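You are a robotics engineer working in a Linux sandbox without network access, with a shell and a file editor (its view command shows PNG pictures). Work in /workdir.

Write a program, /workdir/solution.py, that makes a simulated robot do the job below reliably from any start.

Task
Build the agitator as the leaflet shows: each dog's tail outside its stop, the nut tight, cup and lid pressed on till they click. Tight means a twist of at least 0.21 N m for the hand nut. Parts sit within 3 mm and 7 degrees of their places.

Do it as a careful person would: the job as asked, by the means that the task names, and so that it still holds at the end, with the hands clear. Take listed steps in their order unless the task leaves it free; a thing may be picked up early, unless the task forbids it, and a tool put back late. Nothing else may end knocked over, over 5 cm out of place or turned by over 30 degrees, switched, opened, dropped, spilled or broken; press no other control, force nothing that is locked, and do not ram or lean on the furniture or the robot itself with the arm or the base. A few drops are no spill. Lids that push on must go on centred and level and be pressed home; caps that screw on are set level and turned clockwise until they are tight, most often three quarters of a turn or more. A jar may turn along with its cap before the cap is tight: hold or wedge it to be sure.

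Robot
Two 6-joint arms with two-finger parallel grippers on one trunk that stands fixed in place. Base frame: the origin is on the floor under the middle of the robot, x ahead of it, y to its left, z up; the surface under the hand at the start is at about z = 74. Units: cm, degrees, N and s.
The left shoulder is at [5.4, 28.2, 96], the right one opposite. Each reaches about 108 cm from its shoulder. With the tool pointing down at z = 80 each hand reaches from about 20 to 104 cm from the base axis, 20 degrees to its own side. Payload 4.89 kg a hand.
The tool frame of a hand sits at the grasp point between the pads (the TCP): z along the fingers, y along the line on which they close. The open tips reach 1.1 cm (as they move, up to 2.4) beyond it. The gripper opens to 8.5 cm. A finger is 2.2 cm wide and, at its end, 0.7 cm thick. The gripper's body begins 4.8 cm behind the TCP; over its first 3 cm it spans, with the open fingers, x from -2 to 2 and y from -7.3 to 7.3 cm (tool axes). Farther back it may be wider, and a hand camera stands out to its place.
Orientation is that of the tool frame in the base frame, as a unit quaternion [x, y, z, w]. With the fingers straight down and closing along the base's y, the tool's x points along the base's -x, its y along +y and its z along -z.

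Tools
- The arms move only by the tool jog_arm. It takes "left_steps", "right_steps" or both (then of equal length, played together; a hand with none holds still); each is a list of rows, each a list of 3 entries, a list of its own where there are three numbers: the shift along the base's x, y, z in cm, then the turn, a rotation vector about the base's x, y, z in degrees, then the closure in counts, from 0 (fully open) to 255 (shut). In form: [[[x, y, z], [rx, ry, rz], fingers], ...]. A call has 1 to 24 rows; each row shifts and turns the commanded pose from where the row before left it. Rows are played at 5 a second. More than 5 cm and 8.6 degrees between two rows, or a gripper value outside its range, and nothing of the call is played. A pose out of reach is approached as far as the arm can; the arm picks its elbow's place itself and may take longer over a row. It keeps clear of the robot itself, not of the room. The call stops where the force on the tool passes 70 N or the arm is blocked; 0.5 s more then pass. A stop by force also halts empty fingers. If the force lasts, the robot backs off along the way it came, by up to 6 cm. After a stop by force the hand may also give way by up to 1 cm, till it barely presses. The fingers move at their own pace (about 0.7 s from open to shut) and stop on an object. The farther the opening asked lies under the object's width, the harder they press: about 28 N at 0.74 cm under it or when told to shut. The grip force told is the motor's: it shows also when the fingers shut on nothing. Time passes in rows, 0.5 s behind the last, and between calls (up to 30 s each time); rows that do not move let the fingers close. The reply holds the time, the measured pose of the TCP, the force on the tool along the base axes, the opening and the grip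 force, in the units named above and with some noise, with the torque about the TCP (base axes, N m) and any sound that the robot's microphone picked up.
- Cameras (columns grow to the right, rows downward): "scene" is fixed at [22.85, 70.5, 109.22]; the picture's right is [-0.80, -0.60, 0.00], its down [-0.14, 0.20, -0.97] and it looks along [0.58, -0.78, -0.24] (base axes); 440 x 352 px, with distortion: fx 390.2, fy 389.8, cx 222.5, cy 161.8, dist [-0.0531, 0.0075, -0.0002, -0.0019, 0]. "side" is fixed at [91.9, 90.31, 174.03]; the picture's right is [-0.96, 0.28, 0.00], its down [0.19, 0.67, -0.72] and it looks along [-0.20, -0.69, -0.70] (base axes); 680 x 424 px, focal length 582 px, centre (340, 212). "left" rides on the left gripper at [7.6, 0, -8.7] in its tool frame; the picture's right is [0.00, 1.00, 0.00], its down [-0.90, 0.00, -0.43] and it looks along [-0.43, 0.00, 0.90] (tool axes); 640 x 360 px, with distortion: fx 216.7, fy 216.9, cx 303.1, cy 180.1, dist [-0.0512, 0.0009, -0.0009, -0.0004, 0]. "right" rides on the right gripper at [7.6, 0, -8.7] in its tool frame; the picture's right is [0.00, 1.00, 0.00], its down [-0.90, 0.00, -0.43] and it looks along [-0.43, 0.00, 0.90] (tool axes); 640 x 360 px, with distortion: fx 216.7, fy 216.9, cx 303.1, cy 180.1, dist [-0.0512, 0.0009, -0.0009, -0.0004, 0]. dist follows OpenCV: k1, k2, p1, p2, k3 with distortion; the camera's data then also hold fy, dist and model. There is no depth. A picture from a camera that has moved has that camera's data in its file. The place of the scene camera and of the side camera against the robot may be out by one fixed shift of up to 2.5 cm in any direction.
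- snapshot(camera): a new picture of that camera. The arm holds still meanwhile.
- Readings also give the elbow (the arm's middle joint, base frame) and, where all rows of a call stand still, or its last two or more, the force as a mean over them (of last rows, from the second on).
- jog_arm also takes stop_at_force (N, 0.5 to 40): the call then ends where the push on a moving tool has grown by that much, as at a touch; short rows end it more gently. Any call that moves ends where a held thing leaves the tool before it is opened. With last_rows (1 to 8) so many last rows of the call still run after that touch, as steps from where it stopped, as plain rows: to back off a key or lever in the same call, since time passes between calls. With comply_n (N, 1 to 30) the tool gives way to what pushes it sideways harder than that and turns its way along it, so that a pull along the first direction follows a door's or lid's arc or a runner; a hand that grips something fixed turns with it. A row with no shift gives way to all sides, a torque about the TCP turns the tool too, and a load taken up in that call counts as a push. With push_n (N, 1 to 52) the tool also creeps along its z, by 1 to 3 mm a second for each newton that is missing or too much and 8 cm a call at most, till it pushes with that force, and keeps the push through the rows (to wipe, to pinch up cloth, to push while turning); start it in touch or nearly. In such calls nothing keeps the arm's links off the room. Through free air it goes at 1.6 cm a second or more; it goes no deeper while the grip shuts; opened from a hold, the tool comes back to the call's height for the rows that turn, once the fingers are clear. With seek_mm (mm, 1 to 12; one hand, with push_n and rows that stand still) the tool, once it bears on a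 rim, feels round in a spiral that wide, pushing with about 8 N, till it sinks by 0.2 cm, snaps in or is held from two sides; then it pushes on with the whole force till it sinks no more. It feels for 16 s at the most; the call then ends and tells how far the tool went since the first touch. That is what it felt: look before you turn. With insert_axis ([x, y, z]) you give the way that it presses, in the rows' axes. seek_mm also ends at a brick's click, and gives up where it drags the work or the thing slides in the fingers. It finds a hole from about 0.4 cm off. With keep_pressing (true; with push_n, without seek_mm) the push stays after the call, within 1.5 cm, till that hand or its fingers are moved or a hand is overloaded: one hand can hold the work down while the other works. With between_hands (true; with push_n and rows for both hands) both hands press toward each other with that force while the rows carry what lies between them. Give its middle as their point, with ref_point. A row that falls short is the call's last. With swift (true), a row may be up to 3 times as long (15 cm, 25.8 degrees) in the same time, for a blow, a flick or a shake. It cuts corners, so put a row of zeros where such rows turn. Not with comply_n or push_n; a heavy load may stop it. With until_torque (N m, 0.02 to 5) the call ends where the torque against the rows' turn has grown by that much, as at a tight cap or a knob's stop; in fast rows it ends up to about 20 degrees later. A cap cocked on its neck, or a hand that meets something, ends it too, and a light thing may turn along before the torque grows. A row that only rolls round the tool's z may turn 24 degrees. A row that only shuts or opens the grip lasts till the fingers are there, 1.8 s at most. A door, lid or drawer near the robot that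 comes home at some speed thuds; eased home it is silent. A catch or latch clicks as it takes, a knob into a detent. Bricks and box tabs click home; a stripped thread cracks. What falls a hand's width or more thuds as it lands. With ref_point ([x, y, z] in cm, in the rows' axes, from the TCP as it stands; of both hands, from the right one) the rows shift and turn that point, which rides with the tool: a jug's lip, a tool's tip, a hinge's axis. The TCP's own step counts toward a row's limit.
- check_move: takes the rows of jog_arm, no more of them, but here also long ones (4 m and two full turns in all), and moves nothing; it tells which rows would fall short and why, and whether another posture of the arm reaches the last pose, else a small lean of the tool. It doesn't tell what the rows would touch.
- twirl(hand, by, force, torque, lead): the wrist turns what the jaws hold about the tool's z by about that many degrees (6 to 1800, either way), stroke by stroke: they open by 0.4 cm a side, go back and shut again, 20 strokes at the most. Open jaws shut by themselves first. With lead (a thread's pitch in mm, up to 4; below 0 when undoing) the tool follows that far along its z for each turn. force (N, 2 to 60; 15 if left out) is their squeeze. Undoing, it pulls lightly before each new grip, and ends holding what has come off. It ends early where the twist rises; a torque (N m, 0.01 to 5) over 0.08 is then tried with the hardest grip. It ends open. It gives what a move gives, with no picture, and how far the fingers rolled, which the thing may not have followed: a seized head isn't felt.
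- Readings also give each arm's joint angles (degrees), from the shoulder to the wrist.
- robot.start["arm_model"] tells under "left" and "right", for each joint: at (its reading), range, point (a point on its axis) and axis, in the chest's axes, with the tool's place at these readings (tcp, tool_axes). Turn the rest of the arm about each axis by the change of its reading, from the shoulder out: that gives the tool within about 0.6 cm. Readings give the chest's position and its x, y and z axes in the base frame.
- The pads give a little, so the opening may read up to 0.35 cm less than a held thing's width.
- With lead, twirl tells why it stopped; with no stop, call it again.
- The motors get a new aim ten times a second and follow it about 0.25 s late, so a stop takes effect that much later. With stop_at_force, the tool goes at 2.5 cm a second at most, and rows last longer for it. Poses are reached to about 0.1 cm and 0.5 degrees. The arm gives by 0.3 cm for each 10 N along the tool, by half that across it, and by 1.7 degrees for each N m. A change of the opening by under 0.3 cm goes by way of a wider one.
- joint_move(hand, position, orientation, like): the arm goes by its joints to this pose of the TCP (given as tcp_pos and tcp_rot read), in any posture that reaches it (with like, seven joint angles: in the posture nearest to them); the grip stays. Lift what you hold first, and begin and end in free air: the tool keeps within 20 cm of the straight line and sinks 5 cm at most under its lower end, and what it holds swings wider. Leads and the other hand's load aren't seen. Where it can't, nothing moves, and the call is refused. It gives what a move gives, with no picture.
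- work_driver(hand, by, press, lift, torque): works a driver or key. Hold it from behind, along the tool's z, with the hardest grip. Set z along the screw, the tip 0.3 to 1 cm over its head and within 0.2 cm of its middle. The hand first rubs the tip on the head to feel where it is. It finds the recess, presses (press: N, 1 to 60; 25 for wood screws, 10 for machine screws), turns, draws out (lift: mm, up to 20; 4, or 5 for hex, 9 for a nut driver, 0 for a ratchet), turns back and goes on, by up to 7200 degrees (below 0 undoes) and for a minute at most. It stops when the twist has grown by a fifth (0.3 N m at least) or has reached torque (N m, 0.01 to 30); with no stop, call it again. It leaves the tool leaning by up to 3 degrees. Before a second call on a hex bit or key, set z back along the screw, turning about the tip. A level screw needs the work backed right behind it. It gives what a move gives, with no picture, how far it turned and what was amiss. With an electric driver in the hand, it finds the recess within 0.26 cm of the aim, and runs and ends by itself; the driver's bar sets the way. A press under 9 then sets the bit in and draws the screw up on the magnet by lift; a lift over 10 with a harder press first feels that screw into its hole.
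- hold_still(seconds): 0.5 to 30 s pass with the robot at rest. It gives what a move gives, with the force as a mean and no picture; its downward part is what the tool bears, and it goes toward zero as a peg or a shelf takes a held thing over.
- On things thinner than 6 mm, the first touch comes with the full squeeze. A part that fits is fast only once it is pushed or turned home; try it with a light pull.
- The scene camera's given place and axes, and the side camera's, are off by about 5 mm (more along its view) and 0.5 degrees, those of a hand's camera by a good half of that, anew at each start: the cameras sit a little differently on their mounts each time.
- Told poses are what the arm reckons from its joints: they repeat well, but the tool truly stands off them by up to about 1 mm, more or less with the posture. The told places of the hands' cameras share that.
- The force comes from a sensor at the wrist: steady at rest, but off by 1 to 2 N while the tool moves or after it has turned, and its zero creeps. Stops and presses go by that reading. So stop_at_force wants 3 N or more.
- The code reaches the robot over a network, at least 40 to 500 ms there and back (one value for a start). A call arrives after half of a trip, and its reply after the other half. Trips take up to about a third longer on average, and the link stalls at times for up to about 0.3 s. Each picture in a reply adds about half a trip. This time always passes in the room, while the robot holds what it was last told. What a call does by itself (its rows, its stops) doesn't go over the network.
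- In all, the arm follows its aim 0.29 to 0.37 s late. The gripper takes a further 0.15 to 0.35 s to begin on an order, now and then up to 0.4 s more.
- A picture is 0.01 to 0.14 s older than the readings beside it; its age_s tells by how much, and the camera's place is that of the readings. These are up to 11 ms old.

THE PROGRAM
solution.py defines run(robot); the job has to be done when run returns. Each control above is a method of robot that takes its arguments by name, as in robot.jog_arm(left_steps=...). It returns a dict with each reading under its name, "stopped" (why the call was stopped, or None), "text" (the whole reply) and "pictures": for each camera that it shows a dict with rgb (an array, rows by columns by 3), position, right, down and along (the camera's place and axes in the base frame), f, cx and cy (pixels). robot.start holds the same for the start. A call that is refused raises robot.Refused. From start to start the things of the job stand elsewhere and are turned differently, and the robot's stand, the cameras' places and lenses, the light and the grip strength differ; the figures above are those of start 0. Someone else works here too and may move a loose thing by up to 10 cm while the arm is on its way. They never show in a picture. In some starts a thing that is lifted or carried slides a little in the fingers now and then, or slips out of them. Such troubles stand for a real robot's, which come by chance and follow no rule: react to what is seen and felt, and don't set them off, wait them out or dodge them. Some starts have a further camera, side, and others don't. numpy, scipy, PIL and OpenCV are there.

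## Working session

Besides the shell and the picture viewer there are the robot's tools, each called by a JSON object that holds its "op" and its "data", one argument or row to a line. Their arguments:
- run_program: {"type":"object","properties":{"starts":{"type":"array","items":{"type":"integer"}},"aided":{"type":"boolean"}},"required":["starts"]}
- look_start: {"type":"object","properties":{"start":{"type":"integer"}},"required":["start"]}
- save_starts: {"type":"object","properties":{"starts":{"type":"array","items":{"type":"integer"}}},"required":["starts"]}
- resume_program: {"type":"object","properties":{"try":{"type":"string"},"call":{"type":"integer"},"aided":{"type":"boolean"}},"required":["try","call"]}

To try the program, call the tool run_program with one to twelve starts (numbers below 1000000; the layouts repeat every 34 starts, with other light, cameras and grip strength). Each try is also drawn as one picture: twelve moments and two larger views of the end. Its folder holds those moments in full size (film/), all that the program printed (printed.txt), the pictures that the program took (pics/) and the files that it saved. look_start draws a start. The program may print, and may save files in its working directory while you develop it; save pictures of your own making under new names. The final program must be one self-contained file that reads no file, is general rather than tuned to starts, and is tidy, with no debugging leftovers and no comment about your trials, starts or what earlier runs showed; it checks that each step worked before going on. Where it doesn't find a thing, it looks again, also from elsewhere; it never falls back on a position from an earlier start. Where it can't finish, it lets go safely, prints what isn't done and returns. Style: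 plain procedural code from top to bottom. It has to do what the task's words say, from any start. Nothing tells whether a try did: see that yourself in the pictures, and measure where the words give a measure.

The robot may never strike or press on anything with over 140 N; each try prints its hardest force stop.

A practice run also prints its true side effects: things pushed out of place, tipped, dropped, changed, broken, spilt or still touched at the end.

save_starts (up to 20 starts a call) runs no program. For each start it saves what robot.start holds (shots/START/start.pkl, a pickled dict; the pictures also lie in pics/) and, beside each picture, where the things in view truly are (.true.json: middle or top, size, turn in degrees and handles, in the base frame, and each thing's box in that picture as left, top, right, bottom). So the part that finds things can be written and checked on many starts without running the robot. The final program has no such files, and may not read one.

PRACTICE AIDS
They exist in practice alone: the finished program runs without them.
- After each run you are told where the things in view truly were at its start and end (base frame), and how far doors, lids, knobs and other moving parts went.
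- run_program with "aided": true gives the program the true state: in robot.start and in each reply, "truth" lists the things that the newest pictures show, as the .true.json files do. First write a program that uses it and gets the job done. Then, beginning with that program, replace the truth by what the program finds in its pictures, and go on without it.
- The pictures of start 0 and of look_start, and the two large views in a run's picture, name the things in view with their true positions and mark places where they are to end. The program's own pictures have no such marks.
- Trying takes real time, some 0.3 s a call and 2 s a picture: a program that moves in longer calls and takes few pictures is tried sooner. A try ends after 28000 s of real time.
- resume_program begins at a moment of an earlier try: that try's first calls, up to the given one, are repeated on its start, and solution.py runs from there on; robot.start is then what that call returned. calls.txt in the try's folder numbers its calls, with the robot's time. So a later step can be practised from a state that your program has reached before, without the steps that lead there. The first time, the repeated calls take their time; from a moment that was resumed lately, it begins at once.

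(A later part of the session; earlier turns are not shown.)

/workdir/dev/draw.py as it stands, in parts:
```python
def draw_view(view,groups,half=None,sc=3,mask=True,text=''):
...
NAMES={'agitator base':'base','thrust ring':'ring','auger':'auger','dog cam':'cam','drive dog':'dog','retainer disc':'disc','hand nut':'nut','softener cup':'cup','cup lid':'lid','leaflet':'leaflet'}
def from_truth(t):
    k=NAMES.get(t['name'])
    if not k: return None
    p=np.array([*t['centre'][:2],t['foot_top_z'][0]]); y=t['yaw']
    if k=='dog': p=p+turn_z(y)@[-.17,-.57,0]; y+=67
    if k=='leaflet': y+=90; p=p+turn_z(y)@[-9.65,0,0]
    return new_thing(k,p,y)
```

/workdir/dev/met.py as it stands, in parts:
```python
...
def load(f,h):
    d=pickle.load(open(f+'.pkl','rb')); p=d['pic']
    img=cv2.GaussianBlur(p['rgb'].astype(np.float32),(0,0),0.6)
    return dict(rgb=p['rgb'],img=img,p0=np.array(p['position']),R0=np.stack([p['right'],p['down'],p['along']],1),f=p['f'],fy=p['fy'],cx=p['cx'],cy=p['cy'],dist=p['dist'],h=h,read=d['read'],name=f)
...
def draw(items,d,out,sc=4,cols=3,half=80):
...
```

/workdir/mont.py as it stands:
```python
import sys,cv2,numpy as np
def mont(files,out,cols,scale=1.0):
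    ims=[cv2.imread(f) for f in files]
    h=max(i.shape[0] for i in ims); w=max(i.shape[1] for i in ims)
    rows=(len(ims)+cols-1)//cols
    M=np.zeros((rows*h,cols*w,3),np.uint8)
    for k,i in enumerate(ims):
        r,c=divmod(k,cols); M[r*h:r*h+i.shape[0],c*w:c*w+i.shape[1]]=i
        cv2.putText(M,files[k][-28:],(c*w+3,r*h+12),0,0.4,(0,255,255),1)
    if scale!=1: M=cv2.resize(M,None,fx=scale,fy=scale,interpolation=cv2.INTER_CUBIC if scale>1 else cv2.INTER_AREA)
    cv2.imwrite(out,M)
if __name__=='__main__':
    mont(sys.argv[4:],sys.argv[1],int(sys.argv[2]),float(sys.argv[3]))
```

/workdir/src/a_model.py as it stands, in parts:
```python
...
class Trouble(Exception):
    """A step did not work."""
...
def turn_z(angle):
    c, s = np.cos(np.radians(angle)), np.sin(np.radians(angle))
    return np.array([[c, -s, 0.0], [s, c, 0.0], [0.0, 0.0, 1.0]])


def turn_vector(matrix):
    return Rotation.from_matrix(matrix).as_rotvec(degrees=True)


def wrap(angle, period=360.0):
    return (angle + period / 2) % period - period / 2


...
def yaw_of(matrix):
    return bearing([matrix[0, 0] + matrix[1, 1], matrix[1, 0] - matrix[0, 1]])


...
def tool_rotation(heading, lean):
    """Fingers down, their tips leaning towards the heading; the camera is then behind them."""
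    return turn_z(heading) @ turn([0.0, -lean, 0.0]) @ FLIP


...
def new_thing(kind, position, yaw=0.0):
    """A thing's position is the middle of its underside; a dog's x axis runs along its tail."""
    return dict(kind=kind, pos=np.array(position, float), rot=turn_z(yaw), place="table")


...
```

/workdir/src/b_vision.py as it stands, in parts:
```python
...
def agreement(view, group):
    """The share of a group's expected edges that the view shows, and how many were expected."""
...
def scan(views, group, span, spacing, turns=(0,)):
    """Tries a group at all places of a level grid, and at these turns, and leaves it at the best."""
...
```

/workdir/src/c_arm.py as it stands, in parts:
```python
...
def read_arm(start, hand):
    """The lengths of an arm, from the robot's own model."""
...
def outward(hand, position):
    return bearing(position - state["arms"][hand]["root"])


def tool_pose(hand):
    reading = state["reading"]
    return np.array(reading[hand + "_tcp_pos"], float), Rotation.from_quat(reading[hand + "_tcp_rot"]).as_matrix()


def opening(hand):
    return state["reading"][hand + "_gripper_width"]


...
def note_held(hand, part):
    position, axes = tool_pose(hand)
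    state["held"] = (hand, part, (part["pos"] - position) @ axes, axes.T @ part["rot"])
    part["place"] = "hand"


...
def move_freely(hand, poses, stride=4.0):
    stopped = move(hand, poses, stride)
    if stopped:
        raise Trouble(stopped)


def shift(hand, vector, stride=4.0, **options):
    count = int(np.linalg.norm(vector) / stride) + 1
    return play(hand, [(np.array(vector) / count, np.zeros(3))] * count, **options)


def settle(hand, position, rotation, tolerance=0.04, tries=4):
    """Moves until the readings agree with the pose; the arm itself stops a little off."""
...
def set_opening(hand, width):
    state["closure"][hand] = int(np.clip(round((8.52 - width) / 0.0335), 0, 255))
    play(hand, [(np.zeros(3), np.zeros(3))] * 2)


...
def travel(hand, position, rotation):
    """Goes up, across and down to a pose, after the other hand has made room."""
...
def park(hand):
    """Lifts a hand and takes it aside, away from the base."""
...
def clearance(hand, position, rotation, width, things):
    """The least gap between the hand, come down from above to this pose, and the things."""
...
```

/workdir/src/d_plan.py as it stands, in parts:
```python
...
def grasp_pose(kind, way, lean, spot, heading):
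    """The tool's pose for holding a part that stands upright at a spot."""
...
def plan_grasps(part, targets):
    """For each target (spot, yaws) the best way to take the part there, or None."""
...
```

```bash
cd /workdir
cat > src/f_steps.py <<'EOF'


# ---------------------------------------------------------------- taking and placing a part

ON_BOARD = (0.5, 0.5, 0.02, 0, 0, 5)
IN_HAND = (0.3, 0.3, 0.04, 1.0, 1.0, 3)


def assembly():
    return [the("base")] + [t for t in state["things"] if t["place"] == "built" and t["kind"] != "base"]


def refit(view, group, freedom=ON_BOARD, span=0.5):
    """Follows a group from where it was expected; tells how well the view shows it."""
    scan([view], group, span, 0.07)
    fit([view], [group], freedom)
    return agreement(view, group)[0]


def pick(part, plan):
    hand, kind, way, lean = plan["hand"], part["kind"], plan["way"], plan["lean"]

    def grasp():
        heading = plan["pick"] if way[0] is None else yaw_of(part["rot"]) + way[0]
        return grasp_pose(kind, way, lean, part["pos"], heading)

    state["closure"][hand] = int((8.52 - way[3] - GRIPS[kind]["gap"]) / 0.0335)
    position, rotation = grasp()
    travel(hand, position + 6 * UP, rotation)
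    views = [look(hand)]
    if refit(views[0], [part]) < 0.3:
        raise Trouble(f"the {kind} is not where it was")
    position, rotation = grasp()
    move_freely(hand, [(position + 2.2 * UP, rotation)])
    views.append(look(hand))
    fit(views, [[part]], (0.5, 0.5, 0.1, 0, 0, 5), (2, 1.5))
    position, rotation = grasp()
    settle(hand, position + 2.2 * UP, rotation, 0.07, 2)
    shift(hand, (position[2] - tool_pose(hand)[0][2]) * UP, 0.3, stop_at_force=6)
    if tool_pose(hand)[0][2] > position[2] + 0.3:
        raise Trouble(f"the fingers met something over the {kind}")
    set_opening(hand, -1)
    if abs(opening(hand) - way[3]) > 0.3:
        raise Trouble(f"the fingers did not get the {kind}")
    now, axes = tool_pose(hand)
    part["pos"] += ((now - grasp()[0]) @ axes[:, 1]) * axes[:, 1]
    if way[0] is not None and way[0] % 90 == 0:
        part["rot"] = turn_z(yaw_of(axes @ FLIP) - way[0])
    note_held(hand, part)
    shift(hand, 1.0 * UP, 0.5)
    watch_held(look(hand))


def watch_held(view):
    hand, part = state["held"][:2]
    fit([view], [[part]], IN_HAND)
    note_held(hand, part)
    return agreement(view, [part])[0]


def pose_for(spot, yaw):
    """The tool's pose that stands the held part upright at a spot."""
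    _, _, offset, rotation = state["held"]
    axes = turn_z(yaw) @ rotation.T
    return spot - axes @ offset, axes


def target_of(kind, pin, height):
    """Where a part belongs, at a height over the board, and the yaw that it needs (None for any)."""
    base = the("base")
    if kind == "dog":
        cam = the("cam")
        spot, yaw = cam["pos"] + cam["rot"] @ PINS[pin], yaw_of(cam["rot"]) + 90 * pin + TAIL_ANGLE
    else:
        spot, yaw = base["pos"], yaw_of(base["rot"]) if kind == "cam" else None
    return np.array([*spot[:2], base["pos"][2] + height]), yaw


def aim(part, pin, height, aside=(0, 0, 0)):
    spot, yaw = target_of(part["kind"], pin, height)
    now = yaw_of(part["rot"])
    return pose_for(spot + aside, now if yaw is None else now + wrap(yaw - now, 360 if part["kind"] == "dog" else 90))


def check_both(hand, part):
    view = look(hand)
    if refit(view, assembly(), (0.5, 0.5, 0.1, 0, 0, 2)) < 0.25:
        raise Trouble("the base is not where it was")
    if part["kind"] == "dog":
        fit([view], [[the("cam")]], (0.05, 0.05, 0.03, 0, 0, 2), (2, 1.5, 1.5))
    watch_held(view)


def height_of(part):
    return part["pos"][2] - the("base")["pos"][2]


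def lower(hand, part, height, stride, force=5):
    return shift(hand, (height - height_of(part)) * UP, stride, stop_at_force=force)


def bring(part, plan):
    """Carries the held part over its seat."""
    hand, kind, pin = plan["hand"], part["kind"], plan["target"]
    spot = target_of(kind, pin, max(ENTRY[kind], 23.8) + 1.5)[0]
    axes = tool_pose(hand)[1]
    travel(hand, *pose_for(spot, yaw_of(part["rot"]) + plan["put"] - yaw_of(axes @ FLIP)))
    check_both(hand, part)
    move_freely(hand, [aim(part, pin, height_of(part))], 1.0)
    if lower(hand, part, ENTRY[kind] + 0.5, 0.5, 6):
        raise Trouble(f"the {kind} met something on its way down")


def insert(part, plan, depth):
    """Lowers the held part into its seat; where it stands on the edge, it tries again a little aside."""
    hand, kind, pin = plan["hand"], part["kind"], plan["target"]
    for attempt in range(14):
        if attempt % 3 == 0:
            check_both(hand, part)
        aside = 0.05 * np.sqrt(max(0, attempt - 1)) * turn_z(137.5 * attempt)[:, 0]
        settle(hand, *aim(part, pin, ENTRY[kind] + 0.4, aside))
        if not lower(hand, part, ENTRY[kind] - depth, 0.1, 4) or height_of(part) < ENTRY[kind] - 0.6 * depth:
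            return
        shift(hand, (ENTRY[kind] + 0.4 - height_of(part)) * UP)
    raise Trouble(f"the {kind} does not go on")


def let_go(hand, part, place):
    state["held"] = None
    part["place"] = place
    set_opening(hand, opening(hand) + LET_GO)


def mount(part, targets):
    kind = part["kind"]
    plan = min((p for p in plan_grasps(part, targets) if p), key=lambda p: p["cost"])
    hand = plan["hand"]
    pick(part, plan)
    bring(part, plan)
    insert(part, plan, 0.6)
EOF
cat > dev/dbg.py <<'EOF'


# ================= practice hooks (never part of the final program)
import pickle, time, base64, zlib
LOG=open('log.txt','w'); D=dict(n=0,pic=0,truth=None,t0=time.time(),ims=[])
def log(*a):
    t=state.get('reading',{}).get('time_s',0)
    LOG.write(f"[{D['n']:3d} {t:6.1f}] "+' '.join(str(np.round(x,2).tolist()) if isinstance(x,(np.ndarray,float,np.floating)) else str(x) for x in a)+'\n'); LOG.flush()
def say(*a):
    log(*a); print(D['n'],*[np.round(x,2).tolist() if isinstance(x,(np.ndarray,float,np.floating)) else x for x in a])
class Proxy:
    def __init__(s,r): s.r=r; s.start=r.start; s.Refused=r.Refused
    def __getattr__(s,name):
        def f(**k):
            r=getattr(s.r,name)(**k); D['n']+=1
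            if r.get('truth'): D['truth']=r['truth']
            h=k.get('hand') or ('left' if 'left_steps' in k else 'right' if 'right_steps' in k else None)
            if h and h+'_tcp_pos' in r:
                rows=k.get(h+'_steps'); opts={a:b for a,b in k.items() if not a.endswith('steps')}
                d=np.sum([x[0] for x in rows],0) if rows else ''; a=np.sum([x[1] for x in rows],0) if rows else ''
                extra={a:b for a,b in r.items() if not a.startswith(('left','right','chest','time_s','stopped','text','pictures','truth'))}
                state['reading']=r
                log('  ',name,h[0],len(rows or []),d,np.round(a,1) if rows else '',rows[-1][2] if rows else '',opts or '','->',r[h+'_tcp_pos'],'F',r[h+'_wrist_force'],'T',r[h+'_ft_torque'],'w',r[h+'_gripper_width'],r[h+'_gripper_force'],('STOP '+r['stopped']) if r['stopped'] else '',extra or '')
                if name!='jog_arm' or 'seek_mm' in k: log(r['text'])
            return r
        return f
def true_pose(t):
    c=[from_truth(x) for x in D['truth'] or [] if NAMES.get(x['name'])==t['kind']]
    if not c: return None
    return min(c,key=lambda x:np.linalg.norm(x['pos']-t['pos']))
def vs_truth(t):
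    x=true_pose(t)
    return '' if x is None else f" err {np.round(t['pos']-x['pos'],2).tolist()} {wrap(yaw_of(t['rot'])-yaw_of(x['rot']),360 if t['kind']=='dog' else 90):.1f}"
_look=look
def look(hand):
    v=_look(hand); D['pic']+=1; v['id']=f"{D['pic']:03d}"
    keep={k:state[k] for k in('things','camera_error','board') if k in state}
    pickle.dump(dict(pic=v['lens'],hand=hand,tool=v['tool'],width=v['width'],state=keep,truth=D['truth'],call=D['n']),open(f"v{v['id']}.pkl",'wb'))
    log('look',v['id'],hand,'noise',v['noise'],'mount',(v['pos']-v['tool'][0])@v['tool'][1])
    return v
_fit=fit
def fit(views,groups,freedom,*a,**k):
    before=[(g[0]['pos'].copy(),g[0]['rot'].copy()) for g in groups]; _fit(views,groups,freedom,*a,**k)
    if D.get('quiet'): return
    for g,(p,r) in zip(groups,before):
        t=g[0]; log('fit',views[-1].get('id'),t['kind'],t['place'],'by',t['pos']-p,np.round(turn_vector(t['rot']@r.T),1),'at',t['pos'],np.round(turn_vector(t['rot']@turn_z(-yaw_of(t['rot'])))[:2],1),round(yaw_of(t['rot']),1),'agree',np.array(agreement(views[-1],g)),vs_truth(t))
    v=views[-1]; v.setdefault('groups',[]); v['groups']+=[g for g in groups if not any(g[0] is x[0] for x in v['groups'])]
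    if 'id' in v: cv2.imwrite(f"o{v['id']}.jpg",draw_view(v,v['groups'],sc=2,text=v['id']),[1,90])
def checkpoint(tag):
    keep={k:v for k,v in state.items() if k not in('robot','balls','reading','views')}
    pickle.dump(dict(state=keep,call=D['n']),open(f'ck_{tag}.pkl','wb')); log('CHECKPOINT',tag)
def restore(robot,blob):
    c=pickle.loads(zlib.decompress(base64.b64decode(blob))); state.update(c['state']); D['n']=c['call']
    state.update(robot=Proxy(robot),balls={})
    state['reading']=robot.start
def truth_start(robot):
    D['truth']=robot.start['truth']
    state.update(robot=Proxy(robot),reading=robot.start,held=None,busy=None,balls={},closure=dict(left=0,right=0),board=74.9,
        camera_error={h:np.zeros(6) for h in HANDS},arms={h:read_arm(robot.start,h) for h in HANDS})
    state['things']=[x for x in map(from_truth,D['truth']) if x and x['kind']!='leaflet']
    b=the('base'); y=yaw_of(b['rot'])+90; state['middle']=b['pos'].copy()
    state['things'].append(new_thing('leaflet',b['pos']+turn_z(y)@[15.5,-22.5,0],y))
    for h in HANDS: park(h)
    for h,side in zip(HANDS,(1,-1)):
        views=[]
        for (f,s),hd,lean in [((-4,14),0,0),((-6,30),20,-15),((-8,22),-70,20),((-6,22),80,15),((-8,8),-10,30),((-12,20),140,0)]:
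            p=b['pos']+turn_z(y)@[f,side*s,29]; travel(h,p,tool_rotation(outward(h,p)+side*hd,lean)); views.append(look(h))
        groups=[[t] for t in state['things'] if t['kind']!='leaflet']
        D['quiet']=1
        fit(views,groups,(0,)*6,(6,4,3),(.4,.4,.4,.5,.5,.5)); D['quiet']=0
        fit(views,groups,(.2,.2,0,0,0,2),(3,2,1.5,1.5),(.4,.4,.4,.5,.5,.5)); say(h,state['camera_error'][h])
    checkpoint('cal')
EOF
cat > dev/build.py <<'EOF'
# build.py [main.py [checkpoint.pkl]] : without arguments the clean program
import sys,glob,base64,zlib,pickle
s=''.join(open(f).read() for f in sorted(glob.glob('/workdir/src/*.py')))
if len(sys.argv)>1:
    s+='\n\n'+open('/workdir/dev/draw.py').read()+open('/workdir/dev/dbg.py').read()
    if len(sys.argv)>2:
        b=open(sys.argv[2],'rb').read(); s+=f'\nBLOB={base64.b64encode(zlib.compress(b))!r}\n'; print('resume at call',pickle.loads(b)['call'])
    s+=open(sys.argv[1]).read()
open('/workdir/solution.py','w').write(s); compile(s,'solution.py','exec'); print(len(s.splitlines()),'lines')
EOF
cat > dev/r1.py <<'EOF'
def go(part,targets,depth=0.6):
    plans=plan_grasps(part,targets); plan=min((p for p in plans if p),key=lambda p:p['cost']); say(part['kind'],plan)
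    pick(part,plan); bring(part,plan); checkpoint(part['kind']+'_over'); insert(part,plan,depth); say('inserted',height_of(part)); return plan
def after(h,part):
    shift(h,6*UP); v=look(h); fit([v],[assembly()],ON_BOARD); say([ (x['name'],x['centre'],x['yaw'],x['tilt'],x['foot_top_z']) for x in D['truth'] if NAMES.get(x['name']) in('base',part['kind'])])
def run(robot):
    truth_start(robot)
    b=the('base'); y=yaw_of(b['rot']); ys=[y+90*k for k in range(4)]
    p=the('ring'); plan=go(p,[(b['pos']+17.5*UP,ys)]); h=plan['hand']
    pos,R=tool_pose(h); d=0
    while clearance(h,pos-(d+.2)*UP,R,6.4,[b])>0.4: d+=.2
    say('lower',d); lower(h,p,height_of(p)-d,0.4); let_go(h,p,'built'); p['pos']=b['pos']+SEAT['ring']*UP; p['rot']=np.eye(3); after(h,p); checkpoint('ring')
    p=the('auger'); plan=go(p,[(b['pos']+SEAT['auger']*UP,ys)]); h=plan['hand']
    lower(h,p,SEAT['auger']+.6,0.3,6); lower(h,p,SEAT['auger']-.4,0.1,4); say('seat',height_of(p)); let_go(h,p,'built'); p['pos']=b['pos']+SEAT['auger']*UP; p['rot']=np.eye(3); after(h,p); checkpoint('auger')
    p=the('cam'); plan=go(p,[(b['pos']+SEAT['cam']*UP,ys)]); h=plan['hand']
    lower(h,p,SEAT['cam']-.4,0.1,4); say('seat',height_of(p)); let_go(h,p,'built'); p['pos']=b['pos']+SEAT['cam']*UP; p['rot']=turn_z(yaw_of(p['rot'])); after(h,p); checkpoint('cam')
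EOF
python dev/build.py dev/r1.py
```

```text
906 lines
```

{"op": "run_program", "data": {
  "starts": [0],
  "aided": true
}}

```text
start 0: the program crashed; ended at 145 s after 77 calls; force stops 0; side effects: none; picture: runs/009_start0/film.png
truly, at the start (base frame, cm): agitator base middle [82.8, -3.6, 86.8], turned -92.0 degrees; thrust ring middle [72.4, 15.2, 75.3], turned -92.0 degrees; auger middle [93.0, 27.3, 79.7], turned -91.0 degrees; dog cam middle [71.8, -27.4, 75.7], turned 166.0 degrees; drive dog middle [65.7, -33.7, 75.8], turned 94.0 degrees; drive dog middle [72.5, -41.2, 75.8], turned -54.0 degrees; drive dog middle [69.5, -34.5, 75.8], turned -10.0 degrees; drive dog middle [83.0, -47.0, 75.8], turned 165.0 degrees; retainer disc middle [71.1, 25.0, 76.0], turned 134.0 degrees; hand nut middle [72.1, 36.0, 75.7], turned 169.0 degrees; softener cup middle [86.3, -24.6, 79.1], turned 174.0 degrees; cup lid middle [84.9, -36.8, 76.1], turned 0.0 degrees
truly, at the end (base frame, cm): agitator base middle [82.8, -3.6, 86.8], turned -92.0 degrees; thrust ring middle [82.8, -3.6, 84.8], turned -105.0 degrees; auger middle [82.8, -3.5, 90.1], turned -111.0 degrees; dog cam middle [73.6, -20.9, 75.7], turned 166.0 degrees; drive dog middle [65.7, -33.7, 75.8], turned 94.0 degrees; drive dog middle [72.5, -41.2, 75.8], turned -54.0 degrees; drive dog middle [69.5, -34.5, 75.8], turned -10.0 degrees; drive dog middle [83.0, -47.0, 75.8], turned 165.0 degrees; retainer disc middle [71.1, 25.0, 76.0], turned 134.0 degrees; hand nut middle [72.1, 36.0, 75.7], turned 169.0 degrees; softener cup middle [86.3, -24.6, 79.1], turned 174.0 degrees; cup lid middle [84.9, -36.8, 76.1], turned 0.0 degrees; agitator kit board middle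 [90.8, -3.8, 74.9], turned -92.0 degrees; leaflet middle [107.3, -26.8, 88.2], turned -92.0 degrees
14 left [0.17, 0.11, 0.0, -0.15, -0.22, -0.25]
27 right [0.11, -0.26, -0.37, 0.1, 0.21, 0.03]
27 ring {'cost': 4.8827362187410595, 'hand': 'right', 'way': (None, 0, 0, 5.76), 'lean': 15, 'pick': np.float64(25.762051088380368), 'put': np.float64(11.540635145644497), 'target': 0}
42 inserted 18.49
42 lower 2.6
46 [('agitator base', [82.8, -3.6, 86.8], -92.0, 0, [74.9, 98.7]), ('thrust ring', [82.8, -3.6, 84.8], -105.0, 0, [84.4, 85.3])]
46 auger {'cost': 8.473717617319984, 'hand': 'left', 'way': (None, 0, -4.15, 0.5), 'lean': 25, 'pick': np.float64(5.575493989548804), 'put': np.float64(-15.663702881785099), 'target': 0}
65 inserted 18.6
67 seat 14.74
70 [('agitator base', [82.8, -3.6, 86.8], -92.0, 0, [74.9, 98.7]), ('auger', [82.8, -3.5, 90.1], -111.0, 0, [85.3, 95.0])]
70 cam {'cost': 5.59096204208015, 'hand': 'right', 'way': (180, 0, 0, 2.1), 'lean': 15, 'pick': np.float64(345.98567845650416), 'put': np.float64(358.36390956355524), 'target': 0}
Traceback (most recent call last):
  File "solution.py", line 905, in run
    p=the('cam'); plan=go(p,[(b['pos']+SEAT['cam']*UP,ys)]); h=plan['hand']
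                       ~~^^^^^^^^^^^^^^^^^^^^^^^^^^^^^^^^^^
  File "solution.py", line 893, in go
    pick(part,plan); bring(part,plan); checkpoint(part['kind']+'_over'); insert(part,plan,depth); say('inserted',height_of(part)); return plan
    ~~~~^^^^^^^^^^^
  File "solution.py", line 691, in pick
    raise Trouble(f"the fingers did not get the {kind}")
<run_path>.Trouble: the fingers did not get the cam
```

```bash
cd /workdir && sed -n '/CHECKPOINT cal/,$p' runs/009_start0/log.txt | cut -c1-230; ls runs/009_start0 | tr '\n' ' '
```

```text
[ 27   58.4] CHECKPOINT cal
[ 27   58.4] ring {'cost': 4.8827362187410595, 'hand': 'right', 'way': (None, 0, 0, 5.76), 'lean': 15, 'pick': np.float64(25.762051088380368), 'put': np.float64(11.540635145644497), 'target': 0}
[ 28   67.3]    jog_arm r 24 [2.23, 38.05, -13.99] [-8.4, -7.0, 148.8] 34  -> [72.31, 15.1, 89.9] F [-1.5, 0.4, 0.3] T [-0.06, -0.18, -0.04] w 7.4 0.0  
[ 29   68.5]    jog_arm r 2 [0.0, 0.0, -6.73] [0.0, 0.0, 0.0] 34  -> [72.25, 15.08, 83.17] F [-1.4, 0.4, 0.7] T [-0.06, -0.16, -0.03] w 7.4 0.1  
[ 30   68.5] look 013 right noise 1.27 mount [7.68, -0.02, -8.69]
[ 30   68.5] fit 013 ring table by [-0.0, -0.01, -0.0] [0.0, 0.0, -0.0] at [72.37, 15.29, 74.9] [0.0, 0.0] -92.0 agree [0.67, 143.0]  err [-0.03, 0.09, -0.0] -0.0
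[ 31   69.8]    jog_arm r 1 [0.05, 0.18, -3.76] [-0.0, -0.2, 0.3] 34  -> [72.31, 15.32, 79.5] F [-1.2, 0.6, 0.9] T [-0.11, -0.13, -0.03] w 7.44 0.1  
[ 32   69.8] look 014 right noise 1.18 mount [7.7, -0.02, -8.63]
[ 32   69.8] fit 014 ring table by [-0.0, 0.0, 0.0] [0.0, 0.0, -0.0] at [72.37, 15.29, 74.9] [0.0, 0.0] -92.0 agree [0.58, 140.0]  err [-0.03, 0.09, -0.0] -0.0
[ 33   72.5]    jog_arm r 8 [0.0, 0.0, -2.29] [0.0, 0.0, 0.0] 34 {'stop_at_force': 6} -> [72.31, 15.27, 77.11] F [0.0, -0.3, -0.1] T [0.04, 0.0, 0.01] w 7.4 0.1  
[ 34   75.0]    jog_arm r 2 [0.0, 0.0, 0.0] [0.0, 0.0, 0.0] 255  -> [72.32, 15.26, 77.1] F [-0.1, 0.0, -0.1] T [0.01, -0.01, 0.0] w 5.8 27.3  
[ 35   76.4]    jog_arm r 3 [0.0, 0.0, 1.0] [0.0, 0.0, 0.0] 255  -> [72.3, 15.26, 78.07] F [-0.2, 0.1, -0.9] T [0.0, -0.05, -0.04] w 5.8 27.6  
[ 36   76.4] look 015 right noise 1.2 mount [7.66, -0.06, -8.68]
[ 36   76.4] fit 015 ring hand by [0.02, 0.03, 0.01] [0.2, -0.5, -0.0] at [72.37, 15.31, 75.88] [0.2, -0.5] -92.0 agree [0.51, 115.0]  err [-0.03, 0.01, -0.02] -0.0
[ 37   80.3]    jog_arm r 14 [10.46, -18.92, 24.32] [-0.1, 0.5, -14.3] 255  -> [82.78, -3.61, 102.42] F [0.5, 0.1, -0.7] T [-0.01, 0.06, -0.01] w 5.8 27.9  
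[ 38   80.3] look 016 right noise 1.22 mount [7.67, -0.05, -8.66]
[ 38   80.3] fit 016 base table by [0.01, -0.02, -0.01] [0.0, 0.0, -0.1] at [82.83, -3.58, 74.89] [0.0, 0.0] -91.7 agree [0.69, 327.0]  err [0.03, 0.02, -0.01] 0.3
[ 38   80.3] fit 016 ring hand by [0.04, 0.02, -0.01] [0.2, -0.2, 0.0] at [82.88, -3.57, 100.22] [-0.1, -0.2] -106.1 agree [0.75, 115.0]  err [0.08, 0.03, 0.02] -0.1
[ 39   81.8]    jog_arm r 1 [-0.04, -0.01, 0.0] [0.1, 0.2, 0.0] 255  -> [82.77, -3.61, 102.43] F [0.8, 0.0, -0.6] T [0.02, 0.11, -0.01] w 5.8 28.0  
[ 40   85.0]    jog_arm r 12 [0.0, 0.0, -5.74] [0.0, 0.0, 0.0] 255 {'stop_at_force': 6} -> [82.72, -3.62, 96.62] F [-0.1, -0.2, -0.1] T [0.03, -0.02, 0.02] w 5.8 27.4  
[ 40   85.0] CHECKPOINT ring_over
[ 41   85.0] look 017 right noise 1.26 mount [7.69, -0.06, -8.67]
[ 41   85.0] fit 017 base table by [0.03, 0.02, -0.02] [0.0, 0.0, 0.1] at [82.79, -3.56, 74.87] [0.0, 0.0] -91.7 agree [0.74, 306.0]  err [-0.01, 0.04, -0.03] 0.3
[ 41   85.0] fit 017 ring hand by [-0.01, -0.0, -0.0] [-0.0, 0.0, -0.0] at [82.8, -3.58, 94.42] [-0.1, -0.2] -106.1 agree [0.72, 107.0]  err [0.1, 0.02, 0.02] -0.1
[ 42   88.3]    jog_arm r 11 [0.0, 0.0, -1.05] [0.0, 0.0, 0.0] 255 {'stop_at_force': 4} -> [82.76, -3.64, 95.56] F [1.0, -0.2, -0.2] T [0.02, 0.01, 0.01] w 5.8 27.4  
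[ 42   88.3] inserted 18.49
[ 42   88.3] lower 2.6
[ 43   90.6]    jog_arm r 7 [0.0, 0.0, -2.6] [0.0, 0.0, 0.0] 255 {'stop_at_force': 5} -> [82.75, -3.59, 93.8] F [-1.0, -0.3, 1.2] T [0.01, -0.07, 0.0] w 5.8 27.7 STOP stopped in row 7 (right hand): the force on the tool changed by
[ 44   92.0]    jog_arm r 2 [0.0, 0.0, 0.0] [0.0, 0.0, 0.0] 65  -> [82.75, -3.59, 93.8] F [-0.2, 0.2, 0.3] T [-0.02, -0.01, 0.0] w 6.4 0.0  
[ 45   93.2]    jog_arm r 2 [0.0, 0.0, 6.0] [0.0, 0.0, 0.0] 65  -> [82.68, -3.66, 99.77] F [-0.2, -0.2, -0.2] T [0.03, -0.04, -0.01] w 6.4 0.1  
[ 46   93.2] look 018 right noise 1.17 mount [7.63, -0.03, -8.69]
[ 46   93.2] fit 018 base table by [0.03, 0.0, -0.0] [0.0, 0.0, 0.0] at [82.83, -3.56, 74.87] [0.0, 0.0] -91.7 agree [0.68, 418.0]  err [0.03, 0.04, -0.03] 0.3
[ 46   93.2] [('agitator base', [82.8, -3.6, 86.8], -92.0, 0, [74.9, 98.7]), ('thrust ring', [82.8, -3.6, 84.8], -105.0, 0, [84.4, 85.3])]
[ 46   93.2] CHECKPOINT ring
[ 46   93.2] auger {'cost': 8.473717617319984, 'hand': 'left', 'way': (None, 0, -4.15, 0.5), 'lean': 25, 'pick': np.float64(5.575493989548804), 'put': np.float64(-15.663702881785099), 'target': 0}
[ 47   97.3]    jog_arm r 14 [-22.79, -41.58, 11.13] [-0.9, 14.4, -15.2] 65  -> [59.96, -45.23, 110.96] F [1.3, 0.0, -0.3] T [-0.01, 0.18, 0.0] w 6.4 0.1  
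[ 48  100.6]    jog_arm l 12 [32.34, -9.67, -18.7] [1.0, -25.0, 6.5] 191  -> [92.38, 31.6, 92.23] F [0.7, -1.3, -0.3] T [0.18, 0.07, 0.1] w 2.16 0.1  
[ 49  100.6] look 019 left noise 2.12 mount [7.73, 0.05, -8.6]
[ 49  100.6] fit 019 auger table by [-0.04, 0.05, -0.0] [0.0, 0.0, -0.0] at [92.92, 27.44, 74.9] [0.0, 0.0] -91.0 agree [0.79, 261.0]  err [-0.08, 0.14, -0.0] -0.0
[ 50  101.9]    jog_arm l 1 [-0.22, -0.06, -3.8] [0.0, 0.1, 0.2] 191  -> [92.17, 31.53, 88.39] F [0.4, -1.5, -0.6] T [0.22, 0.01, 0.11] w 2.2 0.1  
[ 51  101.9] look 020 left noise 2.09 mount [7.74, 0.06, -8.6]
[ 51  101.9] fit 020 auger table by [0.0, 0.0, -0.01] [0.0, 0.0, -0.0] at [92.92, 27.45, 74.89] [0.0, 0.0] -91.0 agree [0.7, 232.0]  err [-0.08, 0.15, -0.01] -0.0
[ 52  104.6]    jog_arm l 8 [0.0, 0.0, -2.17] [0.0, 0.0, 0.0] 191 {'stop_at_force': 6} -> [92.14, 31.55, 86.26] F [0.1, -0.2, 0.3] T [0.04, 0.01, 0.03] w 2.16 0.1  
[ 53  106.2]    jog_arm l 2 [0.0, 0.0, 0.0] [0.0, 0.0, 0.0] 255  -> [92.14, 31.55, 86.25] F [-0.3, -0.2, -0.2] T [0.17, -0.05, 0.04] w 0.44 25.6  
[ 54  107.7]    jog_arm l 3 [0.0, 0.0, 1.0] [0.0, 0.0, 0.0] 255  -> [92.14, 31.54, 87.17] F [-0.6, -0.7, -1.7] T [0.16, -0.08, 0.03] w 0.44 25.5  
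[ 55  107.7] look 021 left noise 2.04 mount [7.71, 0.09, -8.67]
[ 55  107.7] fit 021 auger hand by [0.35, -0.02, 0.03] [0.4, -1.8, 0.0] at [93.25, 27.42, 75.84] [0.4, -1.7] -90.9 agree [0.39, 186.0]  err [-0.05, 0.02, 0.04] -3.9
[ 56  112.0]    jog_arm l 16 [-8.49, -30.9, 24.33] [-0.1, 1.7, -21.7] 255  -> [83.64, 0.71, 111.46] F [-1.3, -0.5, -3.0] T [0.11, -0.25, 0.06] w 0.44 25.5  
[ 57  112.0] look 022 left noise 2.2 mount [7.74, 0.03, -8.64]
[ 57  112.0] fit 022 base table by [-0.04, 0.06, -0.02] [0.0, 0.0, -0.0] at [82.78, -3.5, 74.84] [0.0, 0.0] -91.7 agree [0.66, 297.0]  err [-0.02, 0.1, -0.06] 0.3
[ 57  112.0] fit 022 auger hand by [-0.04, 0.13, -0.01] [0.5, -0.2, 0.0] at [82.77, -3.36, 100.12] [0.5, -0.2] -112.8 agree [0.45, 190.0]  err [-0.23, 0.14, 0.22] -3.8
[ 58  113.4]    jog_arm l 1 [0.06, -0.04, -0.04] [-0.5, 0.2, 0.0] 255  -> [83.72, 0.67, 111.45] F [-0.7, -0.3, -2.1] T [0.11, -0.14, 0.07] w 0.44 25.1  
[ 59  116.6]    jog_arm l 12 [0.0, 0.0, -5.7] [0.0, 0.0, 0.0] 255 {'stop_at_force': 6} -> [83.74, 0.7, 105.69] F [-0.6, 0.3, -1.7] T [0.01, -0.09, -0.01] w 0.44 25.1  
[ 59  116.6] CHECKPOINT auger_over
[ 60  116.6] look 023 left noise 2.2 mount [7.72, 0.03, -8.62]
[ 60  116.6] fit 023 base table by [-0.09, 0.07, -0.0] [0.0, 0.0, -0.1] at [82.76, -3.5, 74.84] [0.0, 0.0] -91.7 agree [0.68, 237.0]  err [-0.04, 0.1, -0.06] 0.3
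[ 60  116.6] fit 023 auger hand by [0.02, 0.01, -0.0] [0.1, -0.1, 0.0] at [82.85, -3.48, 94.39] [0.0, -0.1] -112.7 agree [0.45, 190.0]  err [-0.25, 0.12, 0.29] -3.7
[ 61  118.0]    jog_arm l 1 [-0.07, -0.02, -0.06] [-0.0, 0.1, 0.0] 255  -> [83.68, 0.61, 105.64] F [-1.0, 0.8, -1.2] T [-0.04, -0.13, -0.03] w 0.44 26.0  
[ 62  119.0]    jog_arm l 1 [-0.01, 0.05, -0.0] [-0.0, 0.1, 0.0] 255  -> [83.63, 0.71, 105.71] F [-0.6, -0.4, -1.0] T [0.12, -0.06, 0.02] w 0.44 26.0  
[ 63  120.0]    jog_arm l 1 [0.03, -0.02, -0.05] [0.1, -0.2, 0.0] 255  -> [83.68, 0.64, 105.58] F [-1.4, 1.0, -1.6] T [-0.06, -0.2, -0.04] w 0.44 26.1  
[ 64  121.0]    jog_arm l 1 [-0.01, 0.03, 0.04] [-0.2, 0.0, 0.0] 255  -> [83.69, 0.66, 105.6] F [-0.7, 0.6, -1.5] T [-0.02, -0.11, -0.03] w 0.44 25.4  
[ 65  123.9]    jog_arm l 10 [0.0, 0.0, -0.95] [0.0, 0.0, 0.0] 255 {'stop_at_force': 4} -> [83.66, 0.7, 104.75] F [0.3, -0.9, -1.4] T [0.17, 0.04, 0.05] w 0.44 25.7  
[ 65  123.9] inserted 18.6
[ 66  127.6]    jog_arm l 24 [0.0, 0.0, -6.96] [0.0, 0.0, 0.0] 255 {'stop_at_force': 6} -> [83.68, 0.67, 101.09] F [-1.6, -1.2, -3.6] T [0.04, -0.04, -0.06] w 0.48 25.0 STOP stopped in row 16 (left hand): the force on the tool cha
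[ 67  129.6]    jog_arm l 24 [0.0, 0.0, -2.4] [0.0, 0.0, 0.0] 255 {'stop_at_force': 4} -> [83.64, 0.69, 100.89] F [0.2, 0.1, -1.1] T [-0.02, 0.04, -0.07] w 0.44 24.9 STOP stopped in row 7 (left hand): the force on the tool changed
[ 67  129.6] seat 14.74
[ 68  131.2]    jog_arm l 2 [0.0, 0.0, 0.0] [0.0, 0.0, 0.0] 225  -> [83.64, 0.7, 101.0] F [0.4, 0.5, 0.2] T [-0.06, 0.06, -0.03] w 1.0 0.1  
[ 69  132.4]    jog_arm l 2 [0.0, 0.0, 6.0] [0.0, 0.0, 0.0] 225  -> [83.64, 0.7, 106.94] F [-0.1, 0.3, 0.3] T [-0.04, -0.01, 0.0] w 1.0 0.1  
[ 70  132.4] look 024 left noise 2.19 mount [7.72, 0.04, -8.64]
[ 70  132.4] fit 024 base table by [-0.01, 0.06, 0.0] [0.0, 0.0, 0.1] at [82.76, -3.44, 74.84] [0.0, 0.0] -91.6 agree [0.74, 443.0]  err [-0.04, 0.16, -0.06] 0.4
[ 70  132.4] [('agitator base', [82.8, -3.6, 86.8], -92.0, 0, [74.9, 98.7]), ('auger', [82.8, -3.5, 90.1], -111.0, 0, [85.3, 95.0])]
[ 70  132.4] CHECKPOINT auger
[ 70  132.4] cam {'cost': 5.59096204208015, 'hand': 'right', 'way': (180, 0, 0, 2.1), 'lean': 15, 'pick': np.float64(345.98567845650416), 'put': np.float64(358.36390956355524), 'target': 0}
[ 71  136.1]    jog_arm l 12 [-23.65, 40.64, 3.96] [3.9, 22.8, 15.1] 225  -> [60.04, 41.33, 110.91] F [0.1, 1.1, 0.4] T [-0.17, 0.01, -0.03] w 1.0 0.0  
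[ 72  139.1]    jog_arm r 11 [11.59, 17.84, -26.82] [-2.4, -14.9, -10.2] 173  -> [71.57, -27.36, 84.16] F [1.3, -0.1, -0.2] T [0.03, 0.16, 0.0] w 2.8 0.0  
[ 73  139.1] look 025 right noise 1.11 mount [7.66, -0.06, -8.65]
[ 73  139.1] fit 025 cam table by [-0.01, -0.03, 0.0] [0.0, 0.0, -0.2] at [71.81, -27.35, 74.9] [0.0, 0.0] 165.8 agree [0.68, 271.0]  err [0.01, 0.05, 0.0] -0.2
[ 74  140.4]    jog_arm r 1 [0.05, 0.06, -3.82] [0.1, 0.0, -0.1] 173  -> [71.6, -27.31, 80.35] F [1.3, -0.1, -0.4] T [0.02, 0.16, -0.01] w 2.8 0.1  
[ 75  140.4] look 026 right noise 1.05 mount [7.62, -0.07, -8.65]
[ 75  140.4] fit 026 cam table by [-0.01, 0.0, 0.02] [0.0, 0.0, 0.0] at [71.79, -27.35, 74.92] [0.0, 0.0] 165.8 agree [0.1, 256.0]  err [-1.81, -6.45, 0.02] -0.2
[ 76  143.1]    jog_arm r 8 [0.0, 0.0, -2.18] [0.0, 0.0, 0.0] 173 {'stop_at_force': 6} -> [71.63, -27.37, 78.18] F [-0.1, -0.1, 0.5] T [0.02, -0.01, 0.01] w 2.8 0.0  
[ 77  144.7]    jog_arm r 2 [0.0, 0.0, 0.0] [0.0, 0.0, 0.0] 255  -> [71.64, -27.38, 78.18] F [0.0, 0.4, 0.1] T [-0.06, 0.0, -0.01] w 0.0 23.0  
calls.txt ck_auger.pkl ck_auger_over.pkl ck_cal.pkl ck_ring.pkl ck_ring_over.pkl film film.png log.txt o006.jpg o012.jpg o013.jpg o014.jpg o015.jpg o016.jpg o017.jpg o018.jpg o019.jpg o020.jpg o021.jpg o022.jpg o023.jpg o024.jpg o025.jpg o026.jpg pics printed.txt solution.py v001.pkl v002.pkl v003.pkl v004.pkl v005.pkl v006.pkl v007.pkl v008.pkl v009.pkl v010.pkl v011.pkl v012.pkl v013.pkl v014.pkl v015.pkl v016.pkl v017.pkl v018.pkl v019.pkl v020.pkl v021.pkl v022.pkl v023.pkl v024.pkl v025.pkl v026.pkl 
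```

```bash
cd /workdir && python mont.py m.png 2 0.75 runs/009_start0/o0{17,20,21,22,23,24}.jpg; python -c "
import pickle
for i in (20,21,22,23):
  d=pickle.load(open(f'runs/009_start0/v0{i}.pkl','rb')); print([x for x in d['truth'] if x['name']=='auger'])"
```

```text
[{'name': 'auger', 'centre': [93.0, 27.3, 79.7], 'size': [9.1, 9.1, 9.7], 'yaw': -91.0, 'tilt': 0, 'foot_top_z': [74.9, 84.6]}]
[{'name': 'auger', 'centre': [93.3, 27.4, 80.8], 'size': [9.1, 9.1, 9.7], 'yaw': -87.0, 'tilt': 1, 'foot_top_z': [75.8, 85.7]}]
[{'name': 'auger', 'centre': [83.0, -3.5, 105.0], 'size': [9.1, 9.1, 9.7], 'yaw': -109.0, 'tilt': 2, 'foot_top_z': [99.9, 110.1]}]
[{'name': 'auger', 'centre': [83.1, -3.6, 99.3], 'size': [9.1, 9.1, 9.7], 'yaw': -109.0, 'tilt': 2, 'foot_top_z': [94.1, 104.4]}]
```

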